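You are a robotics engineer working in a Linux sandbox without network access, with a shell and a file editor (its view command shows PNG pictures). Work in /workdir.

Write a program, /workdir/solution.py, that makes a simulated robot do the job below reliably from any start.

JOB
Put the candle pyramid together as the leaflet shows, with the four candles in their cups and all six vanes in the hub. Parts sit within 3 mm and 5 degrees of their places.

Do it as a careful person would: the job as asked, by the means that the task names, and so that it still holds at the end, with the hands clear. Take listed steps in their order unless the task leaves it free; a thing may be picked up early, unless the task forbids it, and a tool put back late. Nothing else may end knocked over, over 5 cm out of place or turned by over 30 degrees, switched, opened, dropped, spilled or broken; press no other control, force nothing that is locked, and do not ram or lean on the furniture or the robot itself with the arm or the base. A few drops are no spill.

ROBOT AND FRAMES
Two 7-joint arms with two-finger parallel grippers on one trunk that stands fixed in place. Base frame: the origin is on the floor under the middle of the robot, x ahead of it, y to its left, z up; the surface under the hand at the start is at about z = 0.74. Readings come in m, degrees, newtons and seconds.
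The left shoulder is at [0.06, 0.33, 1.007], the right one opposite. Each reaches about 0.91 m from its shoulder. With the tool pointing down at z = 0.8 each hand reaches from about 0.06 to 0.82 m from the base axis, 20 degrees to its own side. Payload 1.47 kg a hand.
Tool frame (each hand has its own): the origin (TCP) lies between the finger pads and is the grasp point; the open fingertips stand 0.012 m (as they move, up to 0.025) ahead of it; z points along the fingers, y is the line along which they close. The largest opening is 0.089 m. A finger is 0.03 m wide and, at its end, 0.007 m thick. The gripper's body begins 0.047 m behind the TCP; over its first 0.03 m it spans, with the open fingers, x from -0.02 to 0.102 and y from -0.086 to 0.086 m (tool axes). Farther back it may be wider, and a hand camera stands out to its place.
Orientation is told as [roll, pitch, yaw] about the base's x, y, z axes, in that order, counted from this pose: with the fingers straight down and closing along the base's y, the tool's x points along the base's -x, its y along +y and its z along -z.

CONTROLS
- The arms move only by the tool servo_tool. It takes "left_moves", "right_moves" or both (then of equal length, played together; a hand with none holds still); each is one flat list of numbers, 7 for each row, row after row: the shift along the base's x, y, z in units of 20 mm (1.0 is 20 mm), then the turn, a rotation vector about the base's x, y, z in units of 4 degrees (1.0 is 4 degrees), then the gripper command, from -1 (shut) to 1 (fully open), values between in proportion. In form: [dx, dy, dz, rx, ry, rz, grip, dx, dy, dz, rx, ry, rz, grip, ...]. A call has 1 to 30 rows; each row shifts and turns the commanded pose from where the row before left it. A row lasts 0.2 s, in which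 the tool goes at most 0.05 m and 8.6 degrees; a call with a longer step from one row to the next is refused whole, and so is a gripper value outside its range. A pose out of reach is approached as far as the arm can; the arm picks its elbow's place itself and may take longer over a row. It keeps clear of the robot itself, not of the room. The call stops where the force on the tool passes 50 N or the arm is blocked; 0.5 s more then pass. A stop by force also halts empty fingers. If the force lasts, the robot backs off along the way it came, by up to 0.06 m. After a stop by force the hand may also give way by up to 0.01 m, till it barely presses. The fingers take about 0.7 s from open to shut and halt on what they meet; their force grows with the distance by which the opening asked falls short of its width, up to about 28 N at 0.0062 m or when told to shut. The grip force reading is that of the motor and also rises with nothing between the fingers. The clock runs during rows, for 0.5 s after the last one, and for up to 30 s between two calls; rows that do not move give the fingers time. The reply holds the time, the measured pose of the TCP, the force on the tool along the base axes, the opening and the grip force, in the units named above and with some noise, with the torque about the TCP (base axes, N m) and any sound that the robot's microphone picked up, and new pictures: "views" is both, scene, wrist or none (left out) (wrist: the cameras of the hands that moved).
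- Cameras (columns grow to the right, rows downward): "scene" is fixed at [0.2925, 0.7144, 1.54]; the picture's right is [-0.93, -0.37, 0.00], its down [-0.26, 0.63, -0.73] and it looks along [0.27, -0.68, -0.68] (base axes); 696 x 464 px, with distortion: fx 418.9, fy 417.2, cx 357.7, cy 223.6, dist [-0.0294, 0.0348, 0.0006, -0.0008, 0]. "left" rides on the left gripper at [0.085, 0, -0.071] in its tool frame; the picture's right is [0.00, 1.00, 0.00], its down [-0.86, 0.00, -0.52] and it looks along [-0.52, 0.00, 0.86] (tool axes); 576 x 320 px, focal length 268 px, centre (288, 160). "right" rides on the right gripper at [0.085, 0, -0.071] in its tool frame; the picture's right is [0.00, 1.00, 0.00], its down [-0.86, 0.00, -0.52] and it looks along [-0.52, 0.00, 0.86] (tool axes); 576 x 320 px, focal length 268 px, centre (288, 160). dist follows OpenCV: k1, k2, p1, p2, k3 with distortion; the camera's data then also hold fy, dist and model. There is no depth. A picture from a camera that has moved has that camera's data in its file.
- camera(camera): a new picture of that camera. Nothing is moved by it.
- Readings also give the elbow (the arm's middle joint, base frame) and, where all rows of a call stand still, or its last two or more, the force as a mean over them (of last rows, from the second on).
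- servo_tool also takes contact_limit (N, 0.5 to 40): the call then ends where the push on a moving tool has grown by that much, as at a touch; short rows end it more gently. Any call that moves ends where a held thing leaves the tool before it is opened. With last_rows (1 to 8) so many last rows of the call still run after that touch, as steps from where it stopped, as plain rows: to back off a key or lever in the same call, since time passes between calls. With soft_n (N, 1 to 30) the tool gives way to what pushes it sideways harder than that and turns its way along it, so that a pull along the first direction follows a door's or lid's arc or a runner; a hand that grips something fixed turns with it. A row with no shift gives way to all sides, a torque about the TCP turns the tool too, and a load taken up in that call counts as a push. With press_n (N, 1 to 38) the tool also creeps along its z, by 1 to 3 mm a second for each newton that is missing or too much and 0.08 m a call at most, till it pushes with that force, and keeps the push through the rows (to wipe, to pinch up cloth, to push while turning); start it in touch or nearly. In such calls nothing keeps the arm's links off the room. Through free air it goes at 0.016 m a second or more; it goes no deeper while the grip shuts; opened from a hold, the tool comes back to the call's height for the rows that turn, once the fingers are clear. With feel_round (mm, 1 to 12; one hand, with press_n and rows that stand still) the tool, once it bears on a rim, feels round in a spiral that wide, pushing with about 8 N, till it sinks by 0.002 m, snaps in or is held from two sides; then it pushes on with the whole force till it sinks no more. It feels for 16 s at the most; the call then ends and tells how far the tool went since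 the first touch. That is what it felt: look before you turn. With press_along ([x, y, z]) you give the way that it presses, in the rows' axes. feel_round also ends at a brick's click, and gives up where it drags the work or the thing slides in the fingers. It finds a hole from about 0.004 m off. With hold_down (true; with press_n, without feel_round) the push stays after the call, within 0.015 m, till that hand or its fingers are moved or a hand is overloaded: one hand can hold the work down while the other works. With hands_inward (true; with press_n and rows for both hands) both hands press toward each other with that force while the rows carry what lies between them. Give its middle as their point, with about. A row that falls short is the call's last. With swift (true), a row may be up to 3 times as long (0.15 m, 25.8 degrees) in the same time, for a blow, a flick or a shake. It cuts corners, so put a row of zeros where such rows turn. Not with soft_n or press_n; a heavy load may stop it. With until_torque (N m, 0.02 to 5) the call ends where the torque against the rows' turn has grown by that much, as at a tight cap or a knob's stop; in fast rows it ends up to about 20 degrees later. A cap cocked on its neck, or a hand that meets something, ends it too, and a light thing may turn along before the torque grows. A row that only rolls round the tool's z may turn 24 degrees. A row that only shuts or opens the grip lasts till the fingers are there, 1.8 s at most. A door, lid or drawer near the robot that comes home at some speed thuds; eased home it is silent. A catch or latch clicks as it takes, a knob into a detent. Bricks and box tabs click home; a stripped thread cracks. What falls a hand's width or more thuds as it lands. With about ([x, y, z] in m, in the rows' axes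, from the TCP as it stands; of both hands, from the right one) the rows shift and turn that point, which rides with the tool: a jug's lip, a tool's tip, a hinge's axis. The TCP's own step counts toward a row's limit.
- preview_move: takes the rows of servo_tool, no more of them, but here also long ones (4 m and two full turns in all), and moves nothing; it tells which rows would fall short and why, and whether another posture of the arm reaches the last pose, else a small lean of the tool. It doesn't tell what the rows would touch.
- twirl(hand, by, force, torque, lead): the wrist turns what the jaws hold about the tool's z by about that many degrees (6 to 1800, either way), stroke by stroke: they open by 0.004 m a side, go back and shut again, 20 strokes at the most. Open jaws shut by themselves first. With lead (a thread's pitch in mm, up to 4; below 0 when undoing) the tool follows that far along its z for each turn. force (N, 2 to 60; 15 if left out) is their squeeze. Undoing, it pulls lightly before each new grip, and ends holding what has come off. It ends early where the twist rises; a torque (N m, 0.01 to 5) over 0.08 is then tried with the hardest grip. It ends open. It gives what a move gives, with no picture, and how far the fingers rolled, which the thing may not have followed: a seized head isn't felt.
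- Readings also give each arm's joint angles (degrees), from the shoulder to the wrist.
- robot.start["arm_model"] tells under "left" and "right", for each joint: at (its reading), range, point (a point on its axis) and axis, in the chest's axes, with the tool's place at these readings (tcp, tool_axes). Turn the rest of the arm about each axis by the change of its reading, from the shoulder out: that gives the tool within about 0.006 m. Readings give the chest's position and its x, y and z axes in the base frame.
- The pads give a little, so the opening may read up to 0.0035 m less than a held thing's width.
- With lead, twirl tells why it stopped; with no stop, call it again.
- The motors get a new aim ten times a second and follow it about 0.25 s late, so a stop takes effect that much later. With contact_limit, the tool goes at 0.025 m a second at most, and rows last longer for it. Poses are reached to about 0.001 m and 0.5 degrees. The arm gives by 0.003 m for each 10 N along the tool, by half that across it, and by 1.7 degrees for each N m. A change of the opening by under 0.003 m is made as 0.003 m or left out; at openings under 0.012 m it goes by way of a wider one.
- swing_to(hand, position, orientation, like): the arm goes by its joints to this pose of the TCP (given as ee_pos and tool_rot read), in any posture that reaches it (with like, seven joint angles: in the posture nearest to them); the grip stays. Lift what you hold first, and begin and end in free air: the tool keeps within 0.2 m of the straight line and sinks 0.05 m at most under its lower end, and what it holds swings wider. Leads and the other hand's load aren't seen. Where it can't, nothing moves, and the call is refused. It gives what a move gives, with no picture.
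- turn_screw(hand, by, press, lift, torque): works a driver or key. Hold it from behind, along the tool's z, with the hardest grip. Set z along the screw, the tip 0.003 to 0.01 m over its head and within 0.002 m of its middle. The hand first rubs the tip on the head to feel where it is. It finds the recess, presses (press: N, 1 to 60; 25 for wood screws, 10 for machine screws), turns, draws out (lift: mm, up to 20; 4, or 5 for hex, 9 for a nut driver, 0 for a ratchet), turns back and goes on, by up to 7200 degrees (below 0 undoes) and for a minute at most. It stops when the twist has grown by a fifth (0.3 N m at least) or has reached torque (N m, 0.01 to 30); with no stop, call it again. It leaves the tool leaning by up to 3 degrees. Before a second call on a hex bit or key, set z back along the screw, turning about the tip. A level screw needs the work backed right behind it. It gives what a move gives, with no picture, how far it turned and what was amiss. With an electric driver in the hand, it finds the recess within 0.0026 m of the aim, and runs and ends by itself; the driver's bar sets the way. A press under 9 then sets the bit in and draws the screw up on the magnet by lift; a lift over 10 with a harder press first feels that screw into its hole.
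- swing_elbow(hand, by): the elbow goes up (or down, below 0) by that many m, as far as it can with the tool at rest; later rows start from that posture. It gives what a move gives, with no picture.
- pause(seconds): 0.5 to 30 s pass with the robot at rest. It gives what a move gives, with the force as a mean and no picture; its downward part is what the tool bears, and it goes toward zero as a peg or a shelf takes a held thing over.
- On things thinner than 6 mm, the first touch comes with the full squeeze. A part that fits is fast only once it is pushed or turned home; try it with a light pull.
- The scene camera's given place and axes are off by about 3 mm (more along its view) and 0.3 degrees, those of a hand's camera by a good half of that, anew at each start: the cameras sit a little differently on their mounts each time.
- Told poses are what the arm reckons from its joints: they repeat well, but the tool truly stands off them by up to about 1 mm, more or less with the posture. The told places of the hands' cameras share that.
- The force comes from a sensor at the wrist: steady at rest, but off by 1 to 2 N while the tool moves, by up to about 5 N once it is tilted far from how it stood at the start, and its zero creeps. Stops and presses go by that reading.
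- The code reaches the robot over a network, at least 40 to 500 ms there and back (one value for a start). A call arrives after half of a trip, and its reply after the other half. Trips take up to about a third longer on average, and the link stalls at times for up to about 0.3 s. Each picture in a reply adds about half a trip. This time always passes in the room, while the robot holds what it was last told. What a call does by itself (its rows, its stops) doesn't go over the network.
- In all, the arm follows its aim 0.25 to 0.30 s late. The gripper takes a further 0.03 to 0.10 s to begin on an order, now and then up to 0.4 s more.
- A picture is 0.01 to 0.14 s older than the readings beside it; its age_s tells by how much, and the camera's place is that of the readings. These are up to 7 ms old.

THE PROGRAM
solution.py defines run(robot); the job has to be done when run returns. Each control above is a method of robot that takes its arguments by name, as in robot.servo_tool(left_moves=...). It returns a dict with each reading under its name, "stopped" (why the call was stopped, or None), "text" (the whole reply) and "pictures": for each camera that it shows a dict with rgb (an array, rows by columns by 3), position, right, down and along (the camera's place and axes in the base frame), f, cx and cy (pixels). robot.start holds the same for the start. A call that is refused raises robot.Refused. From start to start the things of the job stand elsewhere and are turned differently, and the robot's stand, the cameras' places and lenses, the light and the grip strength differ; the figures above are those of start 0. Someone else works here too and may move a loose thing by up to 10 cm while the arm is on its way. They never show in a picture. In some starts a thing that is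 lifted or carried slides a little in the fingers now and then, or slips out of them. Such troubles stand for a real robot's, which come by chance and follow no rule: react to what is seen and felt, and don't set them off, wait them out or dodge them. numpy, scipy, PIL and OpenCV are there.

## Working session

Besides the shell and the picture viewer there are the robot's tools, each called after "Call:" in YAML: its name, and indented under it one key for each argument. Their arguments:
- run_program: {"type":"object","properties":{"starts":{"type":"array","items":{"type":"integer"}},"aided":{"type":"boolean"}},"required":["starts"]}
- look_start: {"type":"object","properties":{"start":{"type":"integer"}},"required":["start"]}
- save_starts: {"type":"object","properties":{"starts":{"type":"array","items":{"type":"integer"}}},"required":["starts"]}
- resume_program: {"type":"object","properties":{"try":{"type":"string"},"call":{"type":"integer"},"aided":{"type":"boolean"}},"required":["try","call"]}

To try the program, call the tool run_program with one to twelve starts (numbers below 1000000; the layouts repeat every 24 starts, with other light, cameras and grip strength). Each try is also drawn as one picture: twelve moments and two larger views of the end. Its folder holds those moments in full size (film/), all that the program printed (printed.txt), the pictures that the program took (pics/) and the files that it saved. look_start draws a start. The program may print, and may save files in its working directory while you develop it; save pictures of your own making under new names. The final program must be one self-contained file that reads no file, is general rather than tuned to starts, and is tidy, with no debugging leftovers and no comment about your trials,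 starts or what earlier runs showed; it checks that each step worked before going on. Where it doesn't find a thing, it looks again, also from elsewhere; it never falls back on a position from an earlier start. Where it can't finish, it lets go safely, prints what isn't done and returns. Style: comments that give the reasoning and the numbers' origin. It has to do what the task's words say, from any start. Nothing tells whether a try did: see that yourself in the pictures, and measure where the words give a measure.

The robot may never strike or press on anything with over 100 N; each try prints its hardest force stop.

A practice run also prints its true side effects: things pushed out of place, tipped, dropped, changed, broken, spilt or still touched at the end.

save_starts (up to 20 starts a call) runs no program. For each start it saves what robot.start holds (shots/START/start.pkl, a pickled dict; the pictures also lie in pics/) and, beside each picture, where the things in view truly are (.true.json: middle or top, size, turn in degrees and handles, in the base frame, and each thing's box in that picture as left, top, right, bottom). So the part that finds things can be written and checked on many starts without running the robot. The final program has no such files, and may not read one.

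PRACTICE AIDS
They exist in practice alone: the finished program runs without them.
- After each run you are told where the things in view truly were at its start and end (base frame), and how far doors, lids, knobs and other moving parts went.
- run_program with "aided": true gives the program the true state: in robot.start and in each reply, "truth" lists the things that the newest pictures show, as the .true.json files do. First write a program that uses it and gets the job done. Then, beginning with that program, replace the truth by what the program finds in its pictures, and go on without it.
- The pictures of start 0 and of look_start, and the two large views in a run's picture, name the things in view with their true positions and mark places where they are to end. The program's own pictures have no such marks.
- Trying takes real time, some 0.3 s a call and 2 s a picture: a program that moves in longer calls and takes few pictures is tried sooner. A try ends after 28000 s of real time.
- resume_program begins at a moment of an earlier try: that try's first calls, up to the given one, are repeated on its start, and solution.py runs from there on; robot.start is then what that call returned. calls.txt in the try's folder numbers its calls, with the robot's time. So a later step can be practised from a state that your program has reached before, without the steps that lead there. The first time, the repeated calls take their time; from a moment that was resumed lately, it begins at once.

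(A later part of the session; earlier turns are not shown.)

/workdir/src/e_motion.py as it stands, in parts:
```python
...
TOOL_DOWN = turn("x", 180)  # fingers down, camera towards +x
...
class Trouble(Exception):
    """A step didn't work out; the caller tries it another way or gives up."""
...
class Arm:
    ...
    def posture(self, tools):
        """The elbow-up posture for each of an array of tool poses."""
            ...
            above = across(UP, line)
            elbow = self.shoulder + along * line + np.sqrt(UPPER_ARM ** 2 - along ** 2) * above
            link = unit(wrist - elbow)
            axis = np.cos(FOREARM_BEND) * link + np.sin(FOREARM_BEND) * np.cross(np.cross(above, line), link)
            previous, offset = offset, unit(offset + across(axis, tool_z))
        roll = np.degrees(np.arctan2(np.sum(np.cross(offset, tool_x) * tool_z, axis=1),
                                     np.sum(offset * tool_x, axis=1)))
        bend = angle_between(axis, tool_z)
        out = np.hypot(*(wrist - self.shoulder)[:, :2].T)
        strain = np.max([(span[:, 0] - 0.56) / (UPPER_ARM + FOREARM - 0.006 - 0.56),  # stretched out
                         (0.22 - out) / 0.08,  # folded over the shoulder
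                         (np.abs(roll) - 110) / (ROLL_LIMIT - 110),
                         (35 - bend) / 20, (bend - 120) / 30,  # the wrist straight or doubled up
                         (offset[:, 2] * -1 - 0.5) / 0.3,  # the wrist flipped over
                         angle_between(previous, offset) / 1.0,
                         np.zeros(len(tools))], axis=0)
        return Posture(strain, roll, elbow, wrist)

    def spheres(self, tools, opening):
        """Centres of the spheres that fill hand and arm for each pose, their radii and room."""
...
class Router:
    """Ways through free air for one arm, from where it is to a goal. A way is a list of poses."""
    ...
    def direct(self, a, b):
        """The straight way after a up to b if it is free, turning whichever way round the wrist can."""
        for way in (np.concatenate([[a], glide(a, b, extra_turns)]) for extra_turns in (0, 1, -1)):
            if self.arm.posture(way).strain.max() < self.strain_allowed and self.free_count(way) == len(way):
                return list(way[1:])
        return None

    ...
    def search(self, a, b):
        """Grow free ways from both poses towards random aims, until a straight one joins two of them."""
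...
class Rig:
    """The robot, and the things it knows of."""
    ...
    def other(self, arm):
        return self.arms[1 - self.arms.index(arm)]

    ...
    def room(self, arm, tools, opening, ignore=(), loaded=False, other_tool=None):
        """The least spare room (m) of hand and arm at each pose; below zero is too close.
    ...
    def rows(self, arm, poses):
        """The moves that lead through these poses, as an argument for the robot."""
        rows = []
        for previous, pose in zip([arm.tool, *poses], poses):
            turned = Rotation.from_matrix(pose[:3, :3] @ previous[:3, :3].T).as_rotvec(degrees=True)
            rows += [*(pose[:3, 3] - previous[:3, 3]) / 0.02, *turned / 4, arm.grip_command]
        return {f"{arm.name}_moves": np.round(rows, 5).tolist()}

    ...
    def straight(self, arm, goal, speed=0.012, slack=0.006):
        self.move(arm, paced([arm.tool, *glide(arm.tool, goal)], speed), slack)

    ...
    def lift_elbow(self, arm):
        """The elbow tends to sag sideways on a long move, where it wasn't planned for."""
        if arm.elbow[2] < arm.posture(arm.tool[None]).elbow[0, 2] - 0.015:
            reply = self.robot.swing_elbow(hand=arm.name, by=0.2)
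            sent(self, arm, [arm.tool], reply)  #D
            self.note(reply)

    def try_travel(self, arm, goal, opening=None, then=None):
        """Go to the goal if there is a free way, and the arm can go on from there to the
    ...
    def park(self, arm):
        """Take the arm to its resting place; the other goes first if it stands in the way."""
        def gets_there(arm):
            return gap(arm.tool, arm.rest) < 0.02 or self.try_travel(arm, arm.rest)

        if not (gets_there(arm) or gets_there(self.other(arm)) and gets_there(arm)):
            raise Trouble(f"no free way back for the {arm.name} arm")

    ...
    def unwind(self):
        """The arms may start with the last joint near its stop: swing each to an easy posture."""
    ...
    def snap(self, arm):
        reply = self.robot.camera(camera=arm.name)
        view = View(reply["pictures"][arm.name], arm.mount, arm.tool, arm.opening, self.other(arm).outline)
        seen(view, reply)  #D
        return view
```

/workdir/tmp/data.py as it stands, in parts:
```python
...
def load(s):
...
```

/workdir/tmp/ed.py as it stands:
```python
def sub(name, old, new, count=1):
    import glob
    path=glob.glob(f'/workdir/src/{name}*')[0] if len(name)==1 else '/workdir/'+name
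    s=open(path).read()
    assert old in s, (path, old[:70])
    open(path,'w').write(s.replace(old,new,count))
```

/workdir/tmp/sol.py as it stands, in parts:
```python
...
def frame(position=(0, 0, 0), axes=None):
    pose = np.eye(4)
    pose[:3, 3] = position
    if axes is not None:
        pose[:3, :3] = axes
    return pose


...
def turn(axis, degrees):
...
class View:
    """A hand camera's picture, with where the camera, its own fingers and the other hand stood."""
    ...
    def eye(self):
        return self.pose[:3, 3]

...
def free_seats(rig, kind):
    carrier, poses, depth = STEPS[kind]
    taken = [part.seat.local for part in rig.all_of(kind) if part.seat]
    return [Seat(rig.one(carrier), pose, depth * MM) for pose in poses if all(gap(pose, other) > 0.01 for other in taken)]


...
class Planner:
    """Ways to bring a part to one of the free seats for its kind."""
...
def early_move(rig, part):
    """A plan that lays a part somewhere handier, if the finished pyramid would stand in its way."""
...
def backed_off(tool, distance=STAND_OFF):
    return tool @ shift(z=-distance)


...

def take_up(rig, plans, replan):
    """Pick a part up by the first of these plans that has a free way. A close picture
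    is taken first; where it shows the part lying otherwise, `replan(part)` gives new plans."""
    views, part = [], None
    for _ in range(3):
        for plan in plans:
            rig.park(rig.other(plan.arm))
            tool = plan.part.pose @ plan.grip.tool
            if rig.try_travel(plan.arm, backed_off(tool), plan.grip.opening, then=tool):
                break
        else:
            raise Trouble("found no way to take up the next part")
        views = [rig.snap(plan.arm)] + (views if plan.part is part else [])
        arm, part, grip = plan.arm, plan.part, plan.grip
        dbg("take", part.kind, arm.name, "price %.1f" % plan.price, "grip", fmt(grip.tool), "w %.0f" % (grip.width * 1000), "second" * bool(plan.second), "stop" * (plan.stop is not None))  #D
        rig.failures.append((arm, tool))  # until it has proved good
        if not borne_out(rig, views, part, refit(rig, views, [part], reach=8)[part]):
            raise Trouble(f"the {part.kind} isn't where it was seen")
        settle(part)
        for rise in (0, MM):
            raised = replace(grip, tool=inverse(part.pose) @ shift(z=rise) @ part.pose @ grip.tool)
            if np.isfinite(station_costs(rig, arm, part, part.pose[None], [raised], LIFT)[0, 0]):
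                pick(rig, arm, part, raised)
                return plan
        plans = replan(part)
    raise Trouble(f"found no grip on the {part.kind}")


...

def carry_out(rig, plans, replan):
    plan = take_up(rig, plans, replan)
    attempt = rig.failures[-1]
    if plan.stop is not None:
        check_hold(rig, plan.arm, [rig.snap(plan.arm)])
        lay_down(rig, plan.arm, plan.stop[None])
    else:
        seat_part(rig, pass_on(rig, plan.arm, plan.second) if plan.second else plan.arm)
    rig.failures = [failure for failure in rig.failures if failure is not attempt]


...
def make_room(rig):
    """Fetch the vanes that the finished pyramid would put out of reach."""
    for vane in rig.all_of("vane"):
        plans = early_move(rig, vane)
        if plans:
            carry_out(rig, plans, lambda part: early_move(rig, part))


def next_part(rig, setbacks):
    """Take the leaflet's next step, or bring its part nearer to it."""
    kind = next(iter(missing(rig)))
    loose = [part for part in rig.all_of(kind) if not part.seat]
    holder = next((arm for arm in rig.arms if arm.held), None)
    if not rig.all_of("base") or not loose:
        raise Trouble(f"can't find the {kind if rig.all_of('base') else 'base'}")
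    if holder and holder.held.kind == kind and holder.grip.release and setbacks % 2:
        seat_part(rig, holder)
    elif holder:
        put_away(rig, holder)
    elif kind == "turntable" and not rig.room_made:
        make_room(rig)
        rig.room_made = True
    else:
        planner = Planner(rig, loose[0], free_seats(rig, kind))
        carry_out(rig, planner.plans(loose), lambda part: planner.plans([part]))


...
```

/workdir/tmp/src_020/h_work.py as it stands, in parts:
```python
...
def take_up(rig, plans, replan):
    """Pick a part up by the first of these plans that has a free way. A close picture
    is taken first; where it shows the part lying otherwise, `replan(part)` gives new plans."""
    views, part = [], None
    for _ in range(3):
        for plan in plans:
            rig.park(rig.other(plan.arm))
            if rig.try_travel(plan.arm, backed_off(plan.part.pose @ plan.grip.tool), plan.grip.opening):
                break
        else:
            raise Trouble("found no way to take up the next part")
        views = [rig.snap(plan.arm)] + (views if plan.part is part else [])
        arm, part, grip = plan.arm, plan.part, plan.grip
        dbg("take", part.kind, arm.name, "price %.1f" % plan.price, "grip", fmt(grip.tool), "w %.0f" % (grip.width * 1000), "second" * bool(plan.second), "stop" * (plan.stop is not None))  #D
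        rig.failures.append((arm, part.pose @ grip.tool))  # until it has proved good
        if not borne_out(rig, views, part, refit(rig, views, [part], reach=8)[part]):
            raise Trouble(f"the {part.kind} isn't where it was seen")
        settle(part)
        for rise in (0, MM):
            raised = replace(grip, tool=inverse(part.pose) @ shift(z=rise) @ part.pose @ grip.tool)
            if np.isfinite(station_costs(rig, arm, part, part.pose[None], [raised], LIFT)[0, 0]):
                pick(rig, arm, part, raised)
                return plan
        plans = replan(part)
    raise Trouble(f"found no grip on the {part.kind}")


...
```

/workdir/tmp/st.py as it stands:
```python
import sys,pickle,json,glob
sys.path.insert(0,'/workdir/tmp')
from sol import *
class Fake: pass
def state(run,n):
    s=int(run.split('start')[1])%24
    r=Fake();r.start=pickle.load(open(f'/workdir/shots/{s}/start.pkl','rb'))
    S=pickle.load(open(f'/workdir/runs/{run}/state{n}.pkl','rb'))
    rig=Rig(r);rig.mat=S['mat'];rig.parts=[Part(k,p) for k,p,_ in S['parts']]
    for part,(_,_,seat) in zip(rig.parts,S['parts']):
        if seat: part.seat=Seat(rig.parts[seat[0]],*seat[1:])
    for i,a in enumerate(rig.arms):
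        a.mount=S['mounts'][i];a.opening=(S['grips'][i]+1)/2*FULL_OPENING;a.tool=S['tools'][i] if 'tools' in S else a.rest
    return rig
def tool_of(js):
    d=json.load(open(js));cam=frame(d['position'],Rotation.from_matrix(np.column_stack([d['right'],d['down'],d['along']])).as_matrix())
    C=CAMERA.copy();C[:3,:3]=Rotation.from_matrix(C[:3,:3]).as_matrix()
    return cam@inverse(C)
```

```bash
cd /workdir && for r in 020_start12 020_start17 020_start9 021_start13 021_start8 022_start27 022_start38; do echo == $r; grep -A1 "preview:" runs/$r/log.txt | cut -c1-190 | sed 's/hand would fall short//; s/another posture.*//' | head -12; done; echo; grep -B1 -A1 "preview:" runs/022_start29/log.txt | head -16 | cut -c1-170
```

```text
== 020_start12
      preview: left : row 26, 27, 28 (row 26: the arm would meet the other arm; short by 0.018 m and 0.0 degrees; no clear posture reaches the last pose from here; it do
      preview: left : row 28 (row 28: the arm would meet the other arm; short by 0.007 m and 1.0 degrees; no clear posture reaches the last pose from here; it does with 
      preview: left : row 24 (row 24: the arm would meet the other arm; short by 0.01 m and 2.0 degrees; no clear posture reaches the last pose from here; it does with t
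      preview: left : row 27 (row 27: the arm would meet the other arm; short by 0.009 m and 1.0 degrees; no clear posture reaches the last pose from here; it does with 
      no route left [ 0.275 -0.125  0.825]
== 020_start17
      preview: right : row 16 (row 16: the arm would meet the robot's body; short by 0.009 m and 1.0 degrees; 
      preview: right : row 16 (row 16: the arm would meet the robot's body; short by 0.036 m and 3.0 degrees; 
      preview: right : row 27 (row 27: the arm would meet the robot's body; short by 0.024 m and 2.0 degrees; 
      preview: right : row 28 (row 28: the arm would meet the robot's body; short by 0.024 m and 2.0 degrees; 
      preview: right : row 22 (row 22: the arm would meet the robot's body; short by 0.022 m and 2.0 degrees; 
      no route right [0.387 0.32  0.856]
--
      preview: right : row 26, 27, 28 (row 26: the arm would meet the other arm; short by 0.012 m and 1.0 degrees; no clear posture reaches the last pose from here; it d
      preview: right : row 23, 24, 25 (row 23: the arm would meet the other arm; short by 0.014 m and 1.0 degrees; no clear posture reaches the last pose from here; it d
      preview: right : row 26, 27 (row 26: the arm would meet the other arm; short by 0.07 m and 5.0 degrees; no clear posture reaches the last pose from here; it does w
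      no route right [0.266 0.37  0.833]
--
== 020_start9
      preview: left : row 24, 25, 26, 27, 28 (row 24: the arm would meet the other arm; short by 0.036 m and 4.0 degrees; no clear posture reaches the last pose from her
      preview: left : row 19, 20, 21, 22, 23, 24 (row 19: the arm would meet the other arm; short by 0.021 m and 3.0 degrees; no clear posture reaches the last pose from
      preview: left : row 20, 21, 22, 23 (row 20: the arm would meet the other arm; short by 0.046 m and 4.0 degrees; no clear posture reaches the last pose from here; i
      no route left [ 0.311 -0.32   0.85 ]
== 021_start13
      preview: left : row 21, 22 (row 21: the arm would meet the other arm; short by 0.004 m and 0.0 degrees; 
      preview: left : row 24 (row 24: the arm would meet the other arm; short by 0.007 m and 1.0 degrees; 
         rows left 30 err [-0.1, 0.7, 0.2, 0.0, -0.1, 0.1] F [-1.2 -0.8 -0.2] w 14.9   t 990.4
== 021_start8
      preview: right : row 21, 22, 23, 24, 25, 26, 27, 28 (row 21: joint 1 at its end (1 is at the shoulder); short by 0.016 m and 5.0 degrees; 
         rows right 30 err [0.6, -0.4, 0.4, 0.1, -0.3, 0.2] F [0.2 0.2 0. ] w 41.2   t 785.7
--
      preview: left : row 16, 17 (row 16: the arm would meet the robot's body; short by 0.012 m and 1.0 degrees; 
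      preview: left : row 14, 15, 17, 18, 19, 20, 21, 22 (row 14: the arm would meet the robot's body; short by 0.012 m and 2.0 degrees; 
      preview: left : row 27 (row 27: the arm would meet the robot's body; short by 0.012 m and 2.0 degrees; 
      preview: left : row 24 (row 24: the arm would meet the robot's body; short by 0.034 m and 6.0 degrees; 
      preview: left : row 18 (row 18: the arm would meet the robot's body; short by 0.022 m and 4.0 degrees; 
      no route left [0.362 0.259 0.819]
== 022_start27
      preview: 38 left : row 18, 19 (row 18: the arm would meet the other arm; short by 0.025 m and 0.0 degrees; no clear posture reaches the last pose from here; it doe
      preview: 38 left : row 18, 19 (row 18: the arm would meet the other arm; short by 0.024 m and 0.0 degrees; no clear posture reaches the last pose from here; it doe
      preview: 45 left : row 22, 23 (row 22: the arm would meet the other arm; short by 0.023 m and 0.0 degrees; no clear posture reaches the last pose from here; it doe
      preview: 38 left : row 18, 19 (row 18: the arm would meet the other arm; short by 0.023 m and 0.0 degrees; no clear posture reaches the last pose from here; it doe
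      no route left [ 0.342 -0.202  0.858]
== 022_start38
      preview: 53 left : row 24, 25, 26 (row 24: the arm would meet the other arm; short by 0.081 m and 0.0 degrees; 
         rows left 30 err [1.4, -1.3, -0.2, -0.1, -0.2, -0.2] F [-0.2 -0.3  0.1] w 53.9   t 131.6

CHECKPOINT 21 seated 7 t 935.8 cpu 62
      preview: 9 left hand would fall short: row 5 (row 5: the arm would meet the other arm; short by 0.006 m and 3.0 degrees; another posture of the arm reaches the last
      preview: 10 left hand would fall short: row 4, 5, 6, 7 (row 4: the arm would meet the other arm; short by 0.008 m and 4.0 degrees; another posture of the arm reache
      preview: 39 left hand would fall short: row 18, 19 (row 18: the arm would meet the other arm; short by 0.051 m and 5.0 degrees; another posture of the arm reaches t
      preview: 34 left hand would fall short: row 15, 16 (row 15: the arm would meet the other arm; short by 0.047 m and 4.0 degrees; another posture of the arm reaches t
      preview: 46 left hand would fall short: row 20, 21, 22, 23 (row 20: the arm would meet the other arm; short by 0.009 m and 1.0 degrees; another posture of the arm r
      no route left [ 0.386 -0.26   0.832]
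--
   weight candle 0.20 False
      preview: 52 left hand would fall short: row 2, 3, 4, 5, 6, 7, 8, 9, 10, 11 (row 2: the arm would meet the other arm; short by 0.048 m and 0.0 degrees; another postu
         rows left 30 err [-1.3, -0.9, 0.8, 0.4, -0.2, 0.0] F [-0.3  0.  -0.3] w 14.0   t 963.1
--
         rows left 24 err [-0.1, -1.2, 0.2, -0.1, 0.1, -0.1] F [-0.4 -0.2 -0.3] w 32.0   t 1000.5
      preview: 42 right hand would fall short: row 18, 19, 20, 21 (row 18: the arm would meet the other arm; short by 0.008 m and 7.0 degrees; another posture of the arm 
      preview: 45 right hand would fall short: row 22 (row 22: the arm would meet the other arm; short by 0.01 m and 1.0 degrees; another posture of the arm reaches the l
      preview: 44 right hand would fall short: row 20, 21 (row 20: the arm would meet the other arm; short by 0.018 m and 3.0 degrees; another posture of the arm reaches 
```

View /workdir/runs/022_start29/film/10_1675s.png

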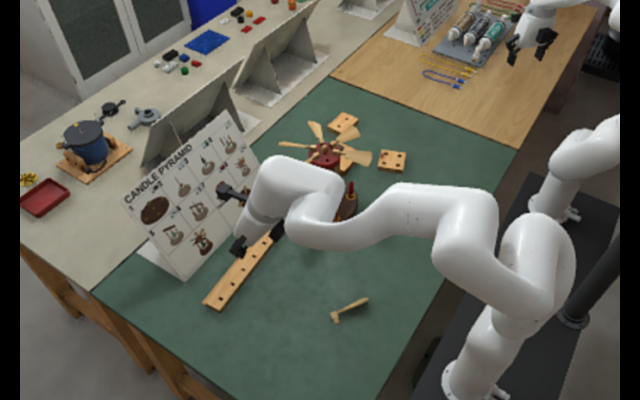

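```bash
cd /workdir && cat > dev/probe.py <<'EOF'
def run(robot):
    import re
    rig=Rig(robot);rig.unwind()
    for a in rig.arms: rig.straight(a,a.rest);rig.lift_elbow(a)
    rng=np.random.default_rng(0);D=[]
    while len(D)<500:
        arm=rig.arms[len(D)%2]
        p=(rng.uniform(0.24,0.55),-arm.side*rng.uniform(-0.35,0.45),rng.uniform(0.77,1.05))
        goal=frame(p)@turn('z',rng.uniform(0,360))@turn('y',rng.uniform(0,65))@turn('z',rng.uniform(0,360))@TOOL_DOWN
        po=arm.posture(goal[None])
        if po.strain[0]>1 or rig.room(arm,goal[None],0.03)[0]<0.002: continue
        if po.wrist[0,0]>0.3 and rng.random()<0.8: continue
        w=Router(rig,arm,goal,0.03).direct(arm.tool,goal)
        if not w: continue
        poses=w[::-((len(w)-1)//30+1)][::-1]
        text=robot.preview_move(**rig.rows(arm,poses))['text']
        D.append((arm.name,np.array(poses),text))
    _pk.dump(D,open('probe.pkl','wb'))
    print(sum('fall short' in d[2] for d in D))
EOF
python3 build.py dev/probe.py
```

```text
(no output)
```

Call:
run_program:
  starts: [29]
  aided: true

```text
start 29: the program ran to its end; ended at 146 s after 506 calls; force stops 0; side effects: none; picture: runs/023_start29/film.png
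truly, at the start (base frame, m): pyramid base middle [0.665, 0.038, 0.764], turned -87.0 degrees; turntable middle [0.548, -0.376, 0.848], turned 176.0 degrees; wooden fir tree middle [0.443, 0.048, 0.777], turned -111.0 degrees; pillar middle [0.814, -0.282, 0.825], turned -93.0 degrees; pillar middle [0.811, -0.332, 0.825], turned -93.0 degrees; bridge bar middle [0.535, 0.3, 0.747], turned -87.0 degrees; candle middle [0.543, -0.225, 0.781], turned -69.0 degrees; candle middle [0.586, -0.208, 0.781], turned -69.0 degrees; candle middle [0.56, -0.267, 0.781], turned -69.0 degrees; candle middle [0.603, -0.251, 0.781], turned -69.0 degrees; vane hub middle [0.62, 0.243, 0.765], turned -90.0 degrees; vane middle [0.725, 0.583, 0.753], turned -168.0 degrees; vane middle [0.527, 0.456, 0.753], turned 152.0 degrees; vane middle [0.762, 0.383, 0.763], turned 4.0 degrees; vane middle [0.765, 0.331, 0.763], turned 4.0 degrees; vane middle [0.769, 0.279, 0.763], turned 4.0 degrees
truly, at the end (base frame, m): pyramid base middle [0.665, 0.038, 0.764], turned -87.0 degrees; turntable middle [0.548, -0.376, 0.848], turned 176.0 degrees; wooden fir tree middle [0.443, 0.048, 0.777], turned -111.0 degrees; pillar middle [0.814, -0.282, 0.825], turned -93.0 degrees; pillar middle [0.811, -0.332, 0.825], turned -93.0 degrees; bridge bar middle [0.535, 0.3, 0.747], turned -87.0 degrees; candle middle [0.543, -0.225, 0.781], turned -69.0 degrees; candle middle [0.586, -0.208, 0.781], turned -69.0 degrees; candle middle [0.56, -0.267, 0.781], turned -69.0 degrees; candle middle [0.603, -0.251, 0.781], turned -69.0 degrees; vane hub middle [0.62, 0.243, 0.765], turned -90.0 degrees; vane middle [0.725, 0.583, 0.753], turned -168.0 degrees; vane middle [0.527, 0.456, 0.753], turned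 152.0 degrees; vane middle [0.762, 0.383, 0.763], turned 4.0 degrees; vane middle [0.765, 0.331, 0.763], turned 4.0 degrees; vane middle [0.769, 0.279, 0.763], turned 4.0 degrees
9
```

```bash
cd /workdir && cat > tmp/t_probe.py <<'EOF'
import sys,re
sys.path.insert(0,'/workdir/tmp')
from st import *
rig=state('022_start29',2)
D=pickle.load(open('/workdir/runs/023_start29/probe.pkl','rb'))
ok=[];bad=[]
for name,poses,text in D:
    arm=[a for a in rig.arms if a.name==name][0];o=rig.other(arm)
    m=re.search(r'\(row (\d+): ([^;]*)',text)
    c,r,k=arm.spheres(poses,0.0888)
    col=np.linalg.norm(np.dstack([c[...,:2]-o.shoulder[:2],np.maximum(c[...,2]-1.007,0)]),axis=2)-r
    mast=np.linalg.norm(c[...,:2]-(-0.08,0),axis=2)-r
    f=np.c_[col.min(1),mast.min(1)]
    if m:
        i=int(m[1])-1;po=arm.posture(poses[i:i+1])
        print(name,m[2],i,len(poses),poses[i,:3,3].round(2),po.wrist.round(2),po.elbow.round(2),f[i].round(3),po.strain.round(2))
    else: ok.append(f.min(0))
ok=np.array(ok);print(np.sort(ok,axis=0)[:25].T.round(3))
EOF
python3 tmp/t_probe.py
```

```text
right the arm would meet the other arm 19 27 [0.28 0.08 0.91] [[0.13 0.11 1.11]] [[ 0.08 -0.2   1.27]] [0.136 0.129] [0.]
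right the arm would meet the other arm 19 25 [0.32 0.12 0.85] [[0.16 0.13 1.05]] [[ 0.1  -0.16  1.25]] [0.119 0.148] [0.01]
left the arm would meet the other arm 24 26 [ 0.35 -0.2   0.94] [[ 0.17 -0.17  1.12]] [[0.1  0.15 1.24]] [0.112 0.147] [0.7]
right the arm would meet the other arm 29 30 [0.24 0.02 0.96] [[0.11 0.12 1.16]] [[ 0.07 -0.21  1.28]] [0.153 0.116] [0.43]
right the arm would meet the other arm 23 25 [0.25 0.07 0.93] [[0.08 0.08 1.12]] [[ 0.07 -0.23  1.29]] [0.153 0.1  ] [0.13]
right the arm would meet the other arm 21 26 [0.26 0.23 0.97] [[0.2  0.16 1.21]] [[ 0.1  -0.18  1.26]] [0.101 0.165] [0.]
right the arm would meet the other arm 23 24 [0.32 0.26 0.9 ] [[0.2  0.13 1.09]] [[ 0.11 -0.17  1.25]] [0.136 0.171] [0.14]
left the arm would meet the other arm 21 24 [ 0.27 -0.24  1.  ] [[ 0.15 -0.09  1.17]] [[0.08 0.23 1.29]] [0.099 0.145] [0.]
right the arm would meet the other arm 25 27 [0.26 0.23 0.99] [[0.21 0.18 1.24]] [[ 0.11 -0.16  1.25]] [0.129 0.168] [0.2]
[[0.088 0.092 0.106 0.109 0.113 0.114 0.121 0.121 0.121 0.126 0.127 0.129
  0.13  0.132 0.133 0.136 0.142 0.152 0.152 0.152 0.152 0.154 0.154 0.155
  0.156]
 [0.093 0.094 0.103 0.134 0.138 0.141 0.144 0.145 0.146 0.147 0.149 0.152
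  0.152 0.153 0.154 0.154 0.155 0.158 0.158 0.159 0.159 0.162 0.162 0.163
  0.163]]
```

```bash
cd /workdir && python3 - <<'EOF'
import sys
sys.path.insert(0,'/workdir/tmp')
from ed import sub
sub('e','''        out = np.hypot(*(wrist - self.shoulder)[:, :2].T)
''','''        out, from_other = (np.hypot(*(wrist - self.shoulder * (1, side, 1))[:, :2].T) for side in (1, -1))
''')
sub('e','''                         (0.22 - out) / 0.08,  # folded over the shoulder
''','''                         (0.22 - out) / 0.08,  # folded over the shoulder
                         (0.33 - from_other) / 0.08,  # up against the other arm's shoulder
''')
sub('h','''def take_up(rig, plans, replan):
    """Pick a part up by the first of these plans that has a free way. A close picture
    is taken first; where it shows the part lying otherwise, `replan(part)` gives new plans."""
    views, part = [], None
    for _ in range(3):
        for plan in plans:
            rig.park(rig.other(plan.arm))
            tool = plan.part.pose @ plan.grip.tool
            if rig.try_travel(plan.arm, backed_off(tool), plan.grip.opening, then=tool):
                break
        else:
            raise Trouble("found no way to take up the next part")
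        views = [rig.snap(plan.arm)] + (views if plan.part is part else [])
        arm, part, grip = plan.arm, plan.part, plan.grip
''','''def approach(rig, plan):
    """Bring the hand to where it can go straight in for the plan's grip, if there is a free way."""
    rig.park(rig.other(plan.arm))
    tool = plan.part.pose @ plan.grip.tool
    return rig.try_travel(plan.arm, backed_off(tool), plan.grip.opening, then=tool)


def take_up(rig, parts, plans_for):
    """Pick one of these parts up, by the first of `plans_for(parts)` that has a free way. A close
    picture is taken first; where it shows the part lying otherwise, the plans are made anew."""
    views, part = [], None
    for _ in range(5):
        plans = plans_for(parts)
        if not plans:
            break
        plan = next((plan for plan in plans if approach(rig, plan)), None)
        if not plan:
            continue  # those that had no way now cost more, so others come up
        views = [rig.snap(plan.arm)] + (views if plan.part is part else [])
        arm, part, grip = plan.arm, plan.part, plan.grip
''')
sub('h','''        rig.failures.append((arm, tool))  # until it has proved good''','''        rig.failures.append((arm, part.pose @ grip.tool))  # until it has proved good''')
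sub('h','''        plans = replan(part)
    raise Trouble(f"found no grip on the {part.kind}")''','''    raise Trouble(f"found no way to take up the {parts[0].kind}")''')
sub('h','''def carry_out(rig, plans, replan):
    plan = take_up(rig, plans, replan)''','''def carry_out(rig, parts, plans_for):
    plan = take_up(rig, parts, plans_for)''')
sub('h','''        plans = early_move(rig, vane)
        if plans:
            carry_out(rig, plans, lambda part: early_move(rig, part))''','''        if early_move(rig, vane):
            carry_out(rig, [vane], lambda parts: early_move(rig, *parts))''')
sub('h','''        planner = Planner(rig, loose[0], free_seats(rig, kind))
        carry_out(rig, planner.plans(loose), lambda part: planner.plans([part]))''','''        carry_out(rig, loose, Planner(rig, loose[0], free_seats(rig, kind)).plans)''')
EOF
python3 build.py; grep -n "TROUBLE\|^take\|CHECKPOINT\|found" runs/022_start39/log.txt | cut -c1-130 | head -70
```

```text
3:CHECKPOINT 1 seated 0 t 4.2 cpu 0
48:   found base 1.28 [0.51  0.04  0.764]
53:   found hub 1.76 [0.594 0.243 0.765]
66:   found turntable 1.53 [ 0.876 -0.145  0.849]
74:   found tree 0.90 [ 0.749 -0.439  0.777]
87:   found bar 1.68 [0.465 0.337 0.747]
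95:   found candle 1.36 [ 0.56  -0.314  0.784]
102:   found candle 1.32 [ 0.535 -0.254  0.783]
107:   found candle 1.27 [ 0.578 -0.272  0.784]
110:   found candle 1.18 [ 0.517 -0.296  0.783]
122:   found rack 1.53 [0.738 0.295 0.75 ]
131:   found pillar block 1.77 [ 0.708 -0.332  0.75 ]
146:   found candle block 1.34 [ 0.548 -0.284  0.749]
154:   found rest 1.67 [ 0.732 -0.2    0.754]
163:   found vane 1.80 [0.606 0.339 0.752]
173:   found vane 1.73 [0.741 0.53  0.752]
185:   found vane 1.62 [ 0.707 -0.02   0.754]
248:   found tree 0.79 [ 0.75  -0.44   0.778]
250:take vane left price 11.6 grip [95.5, -23.0, -0.4, 52.7, -76.0, -127.3] w 2  stop
268:CHECKPOINT 2 seated 0 t 157.0 cpu 29
272:take turntable right price 1.5 grip [-3.5, 6.0, 206.2, 69.2, 119.8, -28.7] w 6  
291:TROUBLE the turntable isn't in the fingers as it should be
292:CHECKPOINT 3 seated 0 t 202.6 cpu 32
337:   found tree 0.00 None
392:   found tree 0.87 [ 0.747 -0.439  0.778]
420:CHECKPOINT 4 seated 1 t 297.2 cpu 39
421:TROUBLE can't find the tree
422:CHECKPOINT 5 seated 1 t 297.2 cpu 39
488:   found tree 0.95 [ 0.749 -0.439  0.777]
490:take tree right price 1.7 grip [-4.7, -4.7, 64.3, -52.4, 126.5, 21.7] w 32  
527:CHECKPOINT 6 seated 2 t 412.7 cpu 45
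531:take pillar right price 0.1 grip [-1.7, 1.0, 144.0, 42.8, 159.8, -5.6] w 18  
574:CHECKPOINT 7 seated 3 t 476.9 cpu 54
578:take pillar right price 0.0 grip [-1.7, 1.0, 144.0, 42.8, 159.8, -5.6] w 18  
620:CHECKPOINT 8 seated 4 t 531.1 cpu 61
624:take bar left price 2.1 grip [-46.4, 0.0, 30.3, 178.5, 0.0, 23.5] w 24  
674:CHECKPOINT 9 seated 5 t 585.8 cpu 63
677:take candle right price 0.4 grip [0.5, 1.9, 66.0, 134.8, 103.5, -17.8] w 14  
708:CHECKPOINT 10 seated 6 t 639.8 cpu 67
712:take candle right price 0.3 grip [2.3, 3.9, 67.2, 139.3, 80.4, -37.3] w 14  
743:CHECKPOINT 11 seated 7 t 696.8 cpu 71
747:take candle right price 0.5 grip [1.4, -1.4, 66.0, -159.8, 66.2, 21.0] w 14  
793:CHECKPOINT 12 seated 8 t 762.0 cpu 79
798:take candle right price 1.4 grip [0.0, 2.0, 66.0, 119.3, 119.3, -15.7] w 14  
842:CHECKPOINT 13 seated 9 t 823.3 cpu 87
846:take hub left price 0.6 grip [0.0, 0.0, 50.9, 142.8, 109.6, 0.0] w 20  
882:CHECKPOINT 14 seated 10 t 880.2 cpu 91
886:take vane left price 2.5 grip [-4.2, 0.0, 31.0, 178.5, 0.0, 23.5] w 12  
926:CHECKPOINT 15 seated 11 t 929.5 cpu 94
929:take vane left price 2.5 grip [-2.2, 0.0, 31.0, 178.5, 0.0, 23.5] w 12  
974:CHECKPOINT 16 seated 12 t 978.5 cpu 99
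977:take vane left price 2.6 grip [-2.2, 0.0, 31.0, 178.5, 0.0, 23.5] w 12  
1025:CHECKPOINT 17 seated 13 t 1026.4 cpu 104
1029:take vane left price 4.4 grip [84.4, -22.7, -0.2, 19.4, -87.8, -147.0] w 2 second 
1093:CHECKPOINT 18 seated 14 t 1114.4 cpu 110
1097:take vane left price 4.7 grip [84.4, -22.7, -0.2, -61.3, -13.5, 8.1] w 2 second 
1178:CHECKPOINT 19 seated 15 t 1220.5 cpu 118
1182:take vane left price 5.5 grip [65.7, -23.7, -0.7, -60.2, 27.0, -16.1] w 2 second 
1191:TROUBLE the vane has slipped out of the left hand
1192:CHECKPOINT 20 seated 15 t 1253.6 cpu 120
1227:   found vane 1.75 [0.581 0.262 0.752]
1229:take vane left price 6.5 grip [1.3, 8.6, -27.1, -0.9, -1.1, -98.0] w 15 second 
1301:CHECKPOINT 21 seated 16 t 1386.0 cpu 136
```

```bash
cd /workdir && sed -n 67,74p runs/022_start39/log.txt; ls runs/022_start39/pics | head -12; cat > tmp/t_lab.py <<'EOF'
import sys
sys.path.insert(0,'/workdir/tmp')
from st import *
PAL=np.array([(0,0,0),(128,128,128),(60,110,60),(0,255,0),(255,0,0),(255,255,255),(90,40,20),(240,200,120)],np.uint8)
rows=[]
for f in sys.argv[1:]:
    d=json.load(open(f[:-4]+'.json'));d['rgb']=cv2.imread(f)[...,::-1]
    v=View(d,np.eye(4),tool_of(f[:-4]+'.json'),0.0888)
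    rows.append(np.hstack([d['rgb'],PAL[v.colours]]))
cv2.imwrite('/workdir/tmp/v.png',np.vstack(rows)[...,::-1])
EOF
python3 tmp/t_lab.py $(ls runs/022_start39/pics/*right.png | sed -n '3,5p')
```

```text
      try tree 0 0.59 0.51 0.39 [ 0.748 -0.434  0.778] 54 0
      try tree 1 0.39 0.34 0.18 [ 0.761 -0.418  0.758] -120 102
      try tree 1 0.38 0.35 0.21 [ 0.771 -0.45   0.758] 167 102
      try tree 1 0.37 0.30 0.21 [ 0.727 -0.443  0.758] -18 102
      try tree 1 0.36 0.33 0.21 [ 0.735 -0.424  0.758] -35 102
      try tree 1 0.36 0.31 0.27 [ 0.751 -0.461  0.758] 94 102
      try tree 1 0.15 0.31 0.19 [ 0.784 -0.467  0.758] 159 102
   found tree 0.90 [ 0.749 -0.439  0.777]
000_left.json
000_left.png
000_right.json
000_right.png
000_scene.json
000_scene.png
015_right.json
015_right.png
018_right.json
018_right.png
021_right.json
021_right.png
```

View /workdir/tmp/v.png

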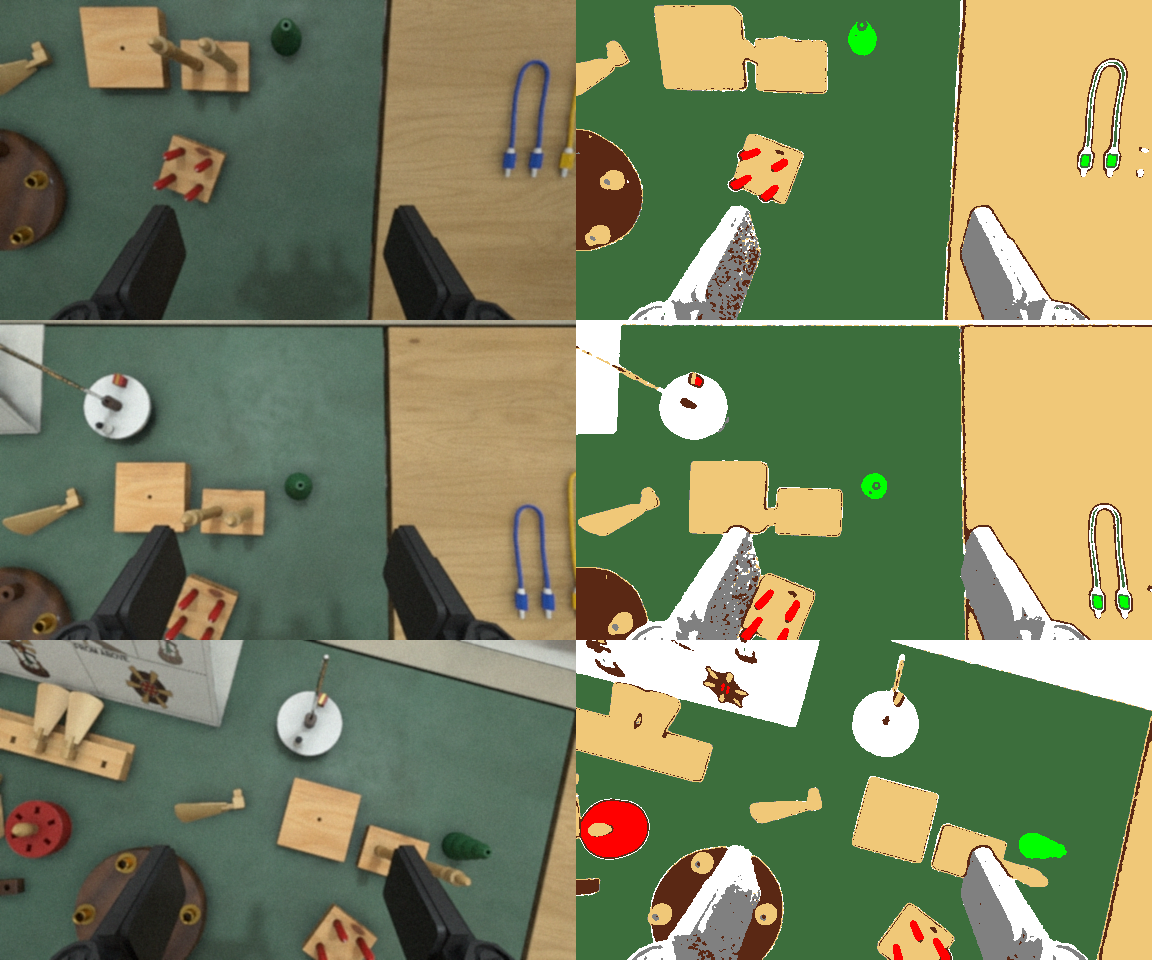

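```bash
cd /workdir && grep "found tree" runs/0{19,2}*/log.txt | awk '{print $1,$4}' | sed 's/runs.//; s/.log.txt://' | tr '\n' ';'; echo; for k in base hub turntable bar candle; do echo $k $(grep -h "found $k [0-9]" runs/0{19,2}*/log.txt | awk '{print $3}' | sort -n | head -12); done; awk '/^take tree/{f=1} f{print NR": "$0} /SEATED tree/{exit}' runs/022_start27/log.txt | cut -c1-170
```

```text
019_start1 1.66;019_start20 1.34;019_start23 1.14;020_start12 1.34;020_start13 1.28;020_start13 1.28;020_start17 1.45;020_start2 1.20;020_start2 0.84;020_start2 1.13;020_start6 1.50;020_start9 1.43;021_start0 1.49;021_start10 1.45;021_start13 1.30;021_start17 1.45;021_start18 1.41;021_start8 1.43;022_start27 1.42;022_start28 1.39;022_start29 1.32;022_start31 1.38;022_start38 1.55;022_start39 0.90;022_start39 0.79;022_start39 0.00;022_start39 0.87;022_start39 0.95;
base 1.28 1.31 1.32 1.34 1.34 1.35 1.35 1.35 1.35 1.36 1.37 1.37
hub 1.57 1.57 1.64 1.65 1.68 1.69 1.69 1.71 1.72 1.72 1.73 1.74
turntable 1.34 1.53 1.53 1.53 1.61 1.62 1.63 1.64 1.64 1.65 1.68 1.69
bar 1.50 1.64 1.65 1.68 1.70 1.70 1.70 1.72 1.73 1.74 1.75 1.75
candle 0.95 1.12 1.15 1.15 1.18 1.23 1.27 1.29 1.29 1.30 1.31 1.31
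202: take tree right price 1.7 grip [-1.7, 6.4, 64.3, 85.4, 111.3, -35.4] w 32  
203:     fit 7 views [24] offs []
204:        tree      sup 0.79 n 252 fill 0.95 d [0.8, -0.2, 0.4, 0.2, -0.1, 0.0] T [-0.1, -2.4, 0.9] tilt 0.3/0.0
205:          rows right 6 err [-0.4, -0.2, -0.5, -0.2, 0.1, 0.0] F [0.2 0.  0.1] w 54.0   t 158.3
206:          rows right 12 err [0.1, 0.7, -0.1, 0.0, -0.1, 0.0] F [ 0.2 -0.1  0. ] w 54.0   t 161.5
207:          rows right 3 err [-0.1, -0.2, 0.1, -0.1, 0.0, 0.0] F [ 0.1 -0.3  0.2] w 29.6   t 163.3
208:          rows right 9 err [0.2, -0.1, -0.2, 0.1, 0.1, 0.0] F [ 0.2 -0.2 -0.1] w 29.6   t 165.9
209:    weight tree 0.30 False
210:          rows right 30 err [-0.1, -0.7, -0.6, -0.1, 0.0, 0.2] F [0.2 0.  0.1] w 29.6   t 175.3
211:          rows right 4 err [0.2, -0.6, 0.8, 0.1, -0.1, -0.1] F [-0.1 -0.2 -0.1] w 29.6   t 177.2
212:          rows left 30 err [-0.4, 1.2, 0.5, -0.5, 0.2, -0.4] F [-0.4 -0.8 -0.4] w 88.8   t 185.4
213:          rows left 9 err [-0.3, 0.1, -0.4, 0.2, -0.1, 0.1] F [ 0.2 -0.8  0.1] w 88.8   t 188.2
214:     fit 8 views [25, 26] offs [[0.8, 1.5, -1.9]]
215:        tree      sup 0.83 n 403 fill 0.74 d [-0.2, 0.2, -0.6, 0.0, 0.2, 0.0] T [0.4, -0.6, 0.8] tilt 0.4/0.0
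216:        turntable sup 0.74 n 168 fill 0.67 d [0.0, 0.0, 0.4, -0.2, 0.4, 0.0] T [0.3, -1.9, 1.3] tilt 0.4/0.0
217:        base      sup 0.00 n   0 fill 0.67 d [1.9, 0.9, 0.5, 0.0, 0.0, 0.0] T [0.5, -2.7, -0.0] tilt 0.0/0.0
218:          rows right 7 err [-0.2, 0.6, 0.1, 0.0, -0.1, -0.1] F [ 0.   0.1 -0.1] w 29.6   t 191.3
219:     fit 9 views [27, 28] offs [[0.4, 1.8, -1.8]]
220:        tree      sup 0.85 n 400 fill 0.74 d [0.2, -0.1, -0.3, 0.1, 0.0, -0.1] T [0.6, -0.7, 0.5] tilt 0.4/0.0
221:        turntable sup 0.73 n 146 fill 0.67 d [0.0, 0.0, 0.0, -0.1, 0.4, 0.0] T [0.4, -2.2, 0.5] tilt 0.4/0.0
222:        base      sup 0.00 n   0 fill 0.67 d [0.3, 0.1, 0.0, 0.0, 0.0, 0.0] T [0.3, -2.9, -0.5] tilt 0.0/0.0
223:          rows right 30 err [-40.7, -1.1, -41.5, -0.5, 0.7, 0.1] F [ 0.5 -1.5  0.7] w 29.6  stopped in row 11 (right hand): the force on the tool changed by as much a
224:    lowered: [-1.0, 1.5, 160.1, 0.6, 0.0, 0.3] F [ 0.5 -1.5  0.7]
225:          rows right 2 err [-0.7, 0.6, 0.4, 0.3, -0.3, -0.4] F [ 0.8 -0.6  0.2] w 29.6   t 196.3
226:     fit 10 views [29, 30] offs [[0.5, 2.1, -1.9]]
227:        tree      sup 0.84 n 403 fill 0.73 d [0.0, 0.2, 0.0, 0.0, -0.1, 0.1] T [0.5, -0.6, 0.8] tilt 0.7/0.0
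228:        turntable sup 0.76 n 142 fill 0.67 d [0.0, 0.0, 0.0, -0.2, 0.1, 0.0] T [0.2, -2.3, 0.5] tilt 0.3/0.0
229:        base      sup 0.00 n   0 fill 0.67 d [-0.3, 0.0, 0.0, 0.0, 0.0, 0.0] T [0.6, -2.8, -0.5] tilt 0.0/0.0
230:    measured [-0.7, -0.1, 161.3, 0.4, 0.2, 0.4] F [ 0.8 -0.6  0.2]
231:          rows right 5 err [0.3, 0.3, 0.3, 0.2, 0.0, 0.1] F [ 0.4  0.1 -0.1] w 29.6   t 198.9
232:          rows right 4 err [-0.7, -0.5, 0.0, 0.1, 0.0, 0.2] F [ 0.2 -0.1 -0.3] w 29.6   t 200.5
233:     fit 11 views [31, 32] offs [[0.5, 1.9, -1.9]]
234:        tree      sup 0.85 n 401 fill 0.76 d [-0.1, -0.1, 0.2, 0.0, 0.0, 0.0] T [0.4, -1.1, 0.9] tilt 0.3/0.0
235:        turntable sup 0.80 n 150 fill 0.67 d [0.0, 0.0, 0.0, -0.7, 0.2, 0.0] T [0.9, -2.4, 0.5] tilt 0.7/0.0
236:        base      sup 0.00 n   0 fill 0.67 d [-0.8, 1.1, 0.0, 0.0, 0.0, 0.0] T [1.9, -3.1, -0.5] tilt 0.0/0.0
237:          rows right 30 err [-38.2, 0.5, -40.1, -0.5, 0.1, 0.2] F [ 1.  -1.1  0.8] w 29.6  stopped in row 14 (right hand): the force on the tool changed by as much as
238:    lowered: [0.0, 1.7, 157.4, 0.2, -0.9, 0.0] F [ 1.  -1.1  0.8]
239:          rows right 2 err [-1.0, 0.8, 0.5, 0.0, 0.0, -0.1] F [ 0.7 -1.2  0.2] w 29.6   t 205.9
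240:     fit 12 views [33, 34] offs [[0.1, 1.9, -1.9]]
241:        tree      sup 0.84 n 402 fill 0.76 d [0.1, -0.2, -0.3, 0.0, -0.1, 0.0] T [1.0, -1.3, 1.4] tilt 0.4/0.0
242:        turntable sup 0.79 n 139 fill 0.67 d [0.0, 0.0, 0.0, -0.5, 0.2, 0.0] T [1.2, -2.5, 0.4] tilt 0.5/0.0
243:        base      sup 0.81 n   1 fill 0.67 d [0.7, -0.6, -0.1, 0.0, 0.0, 0.0] T [1.0, -3.1, -0.6] tilt 0.0/0.0
244:    measured [0.5, 0.7, 159.0, 0.2, -0.7, 0.1] F [ 0.7 -1.2  0.2]
245:          rows right 5 err [-0.2, 0.1, -0.3, 0.3, -0.2, -0.3] F [ 0.   0.1 -0.3] w 29.6   t 208.6
246:          rows right 4 err [0.2, -0.1, -0.5, -0.3, -0.2, 0.2] F [ 0.1  0.1 -0.3] w 29.6   t 210.2
247:     fit 13 views [35, 36] offs [[0.6, 1.7, -1.8]]
248:        tree      sup 0.86 n 400 fill 0.75 d [0.0, 0.1, 0.1, 0.0, 0.1, 0.0] T [0.9, -1.1, 0.5] tilt 0.2/0.0
249:        turntable sup 0.80 n 150 fill 0.67 d [0.0, 0.0, 0.0, -0.5, 0.2, 0.0] T [0.9, -2.5, 0.4] tilt 0.6/0.0
250:        base      sup 0.91 n   2 fill 0.67 d [0.2, -0.2, -0.1, 0.0, 0.0, 0.1] T [0.8, -3.1, -0.6] tilt 0.0/0.0
251:          rows right 30 err [-38.4, -1.0, -38.1, -0.3, 0.2, 0.2] F [ 1.  -1.7  0.1] w 29.6  stopped in row 14 (right hand): the force on the tool changed by as much a
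252:    lowered: [-1.2, 0.0, 156.0, 0.2, -0.6, 0.0] F [ 1.  -1.7  0.1]
253:          rows right 2 err [-0.7, 1.1, -0.5, 0.5, 0.2, -0.3] F [ 0.8 -0.6  0.1] w 29.6   t 215.8
254:     fit 14 views [37, 38] offs [[0.3, 1.8, -1.6]]
255:        tree      sup 0.84 n 401 fill 0.76 d [0.2, 0.0, 0.2, 0.0, -0.1, 0.0] T [0.5, -0.9, 0.9] tilt 0.6/0.0
256:        turntable sup 0.83 n 142 fill 0.67 d [0.0, 0.0, 0.0, -0.2, 0.2, 0.0] T [0.3, -2.0, 0.3] tilt 0.3/0.0
257:        base      sup 0.63 n  11 fill 0.75 d [-0.3, -0.7, -0.2, 0.0, 0.0, 0.0] T [0.5, -2.5, -0.7] tilt 0.0/0.0
258:    measured [0.1, 0.6, 157.6, 0.2, 0.3, -0.1] F [ 0.8 -0.6  0.1]
259:          rows right 5 err [0.2, 0.4, 0.8, 0.2, 0.0, 0.1] F [ 0.1 -0.3 -0.3] w 29.6   t 218.5
260:          rows right 7 err [0.3, 0.0, -0.5, 0.0, 0.0, 0.0] F [ 0.  -0.3 -0.4] w 29.6   t 220.7
261:          rows left 30 err [-0.7, -0.6, 0.6, -0.1, -0.2, 0.2] F [ 0.3  0.1 -0.7] w 88.8   t 227.9
262:          rows left 9 err [-0.8, 0.2, 0.7, 0.2, 0.1, -0.3] F [ 0.4 -0.1 -0.7] w 88.8   t 231.6
263:          rows right 8 err [0.1, -0.6, 0.3, -0.1, 0.0, -0.1] F [ 0.  -0.1 -0.2] w 29.6   t 234.2
264:          rows left 30 err [1.3, -0.1, -0.7, 0.1, 0.0, 0.2] F [ 0.5 -0.9 -0.7] w 88.8   t 242.0
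265:          rows left 9 err [-0.1, -0.1, 0.4, 0.1, 0.2, -0.1] F [ 0.  -0.5 -0.2] w 88.8   t 244.8
266:     fit 15 views [39, 40] offs [[0.1, 2.1, -1.8]]
267:        tree      sup 0.81 n 407 fill 0.71 d [0.0, -0.1, 0.1, 0.0, -0.1, 0.0] T [0.5, -1.0, 0.2] tilt 0.1/0.0
268:        turntable sup 0.70 n 172 fill 0.67 d [0.0, 0.0, 0.2, -0.2, 0.1, 0.0] T [0.6, -1.7, 0.9] tilt 0.2/0.0
269:        base      sup 0.00 n   0 fill 0.67 d [-0.6, -0.1, 0.2, 0.0, 0.0, 0.0] T [0.9, -2.0, -0.3] tilt 0.0/0.0
270:          rows right 7 err [-0.4, -0.4, -0.3, -0.1, -0.1, 0.0] F [-0.2  0.1 -0.2] w 29.6   t 247.9
271:     fit 16 views [41, 42] offs [[-0.1, 2.1, -1.8]]
272:        tree      sup 0.87 n 404 fill 0.73 d [-0.1, 0.1, -0.2, 0.0, 0.1, 0.1] T [0.3, -1.1, 0.7] tilt 0.2/0.0
273:        turntable sup 0.66 n 150 fill 0.67 d [0.0, 0.0, 0.0, -0.4, 0.3, 0.0] T [0.5, -1.8, 0.5] tilt 0.5/0.0
274:        base      sup 0.00 n   0 fill 0.67 d [0.2, 0.5, 0.0, 0.0, 0.0, 0.0] T [1.0, -2.5, -0.5] tilt 0.0/0.0
275:          rows right 30 err [-0.2, 0.3, 1.0, 0.0, 0.0, 0.0] F [ 0.1  0.4 -0.5] w 29.6   t 255.5
276:          rows right 30 err [-0.1, 0.0, 0.2, 0.0, 0.0, 0.0] F [ 0.  -0.2 -0.1] w 29.6   t 262.3
277:          rows right 9 err [-2.8, 0.0, -2.8, 0.0, 0.0, 0.0] F [ 0.3 -0.5  0.4] w 29.6  stopped in row 8 (right hand): the force on the tool changed by as much as  t 2
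278:    lowered: [0.0, 0.0, 1.0, -0.2, -0.2, 0.0] F [ 0.3 -0.5  0.4]
279:          rows right 2 err [-0.1, 0.1, 0.1, 0.0, 0.0, 0.0] F [ 0.2 -0.3 -0.2] w 29.6   t 265.9
280:     fit 17 views [43, 44] offs [[-1.0, 1.8, -1.7]]
281:        tree      sup 0.85 n 256 fill 0.83 d [0.2, -0.3, -0.2, 0.0, 0.0, -0.1] T [1.0, -1.1, 1.4] tilt 0.3/0.0
282:        turntable sup 0.62 n 198 fill 0.82 d [-0.1, 0.1, -0.3, -0.1, 0.0, 0.0] T [0.6, -1.5, 1.3] tilt 0.1/0.0
283:        base      sup 0.59 n 214 fill 0.84 d [-0.5, -0.9, 1.0, 0.0, 0.0, -0.5] T [0.8, -1.5, 0.5] tilt 0.0/0.0
284:    measured [-0.2, 0.8, 1.2, 0.2, 0.0, 0.6] F [ 0.2 -0.3 -0.2]
285:          rows right 3 err [0.1, -0.1, 0.0, 0.0, 0.0, 0.0] F [ 0.2 -0.3  0.1] w 49.7   t 268.3
286:          rows right 11 err [0.1, 1.0, 0.4, 0.0, 0.0, 0.0] F [ 0.1 -0.1 -0.1] w 50.1   t 271.3
287:     fit 18 views [45, 46] offs [[-0.7, 0.7, -1.3]]
288:        tree      sup 0.84 n 293 fill 0.94 d [-0.1, 0.1, -0.4, 0.1, -0.2, 0.0] T [0.3, -0.1, 1.1] tilt 0.6/0.0
289:        turntable sup 0.70 n 257 fill 0.84 d [-0.1, -0.2, -0.3, -0.6, 0.2, 0.0] T [0.0, -1.0, 1.5] tilt 0.6/0.0
290:        base      sup 0.71 n 255 fill 0.79 d [0.1, 0.0, 1.3, 0.0, 0.0, 0.1] T [0.8, -1.6, 0.8] tilt 0.0/0.0
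291:    SEATED tree [-0.1, 0.1, -0.4, 0.1, -0.2, 0.0] 0.837873
```

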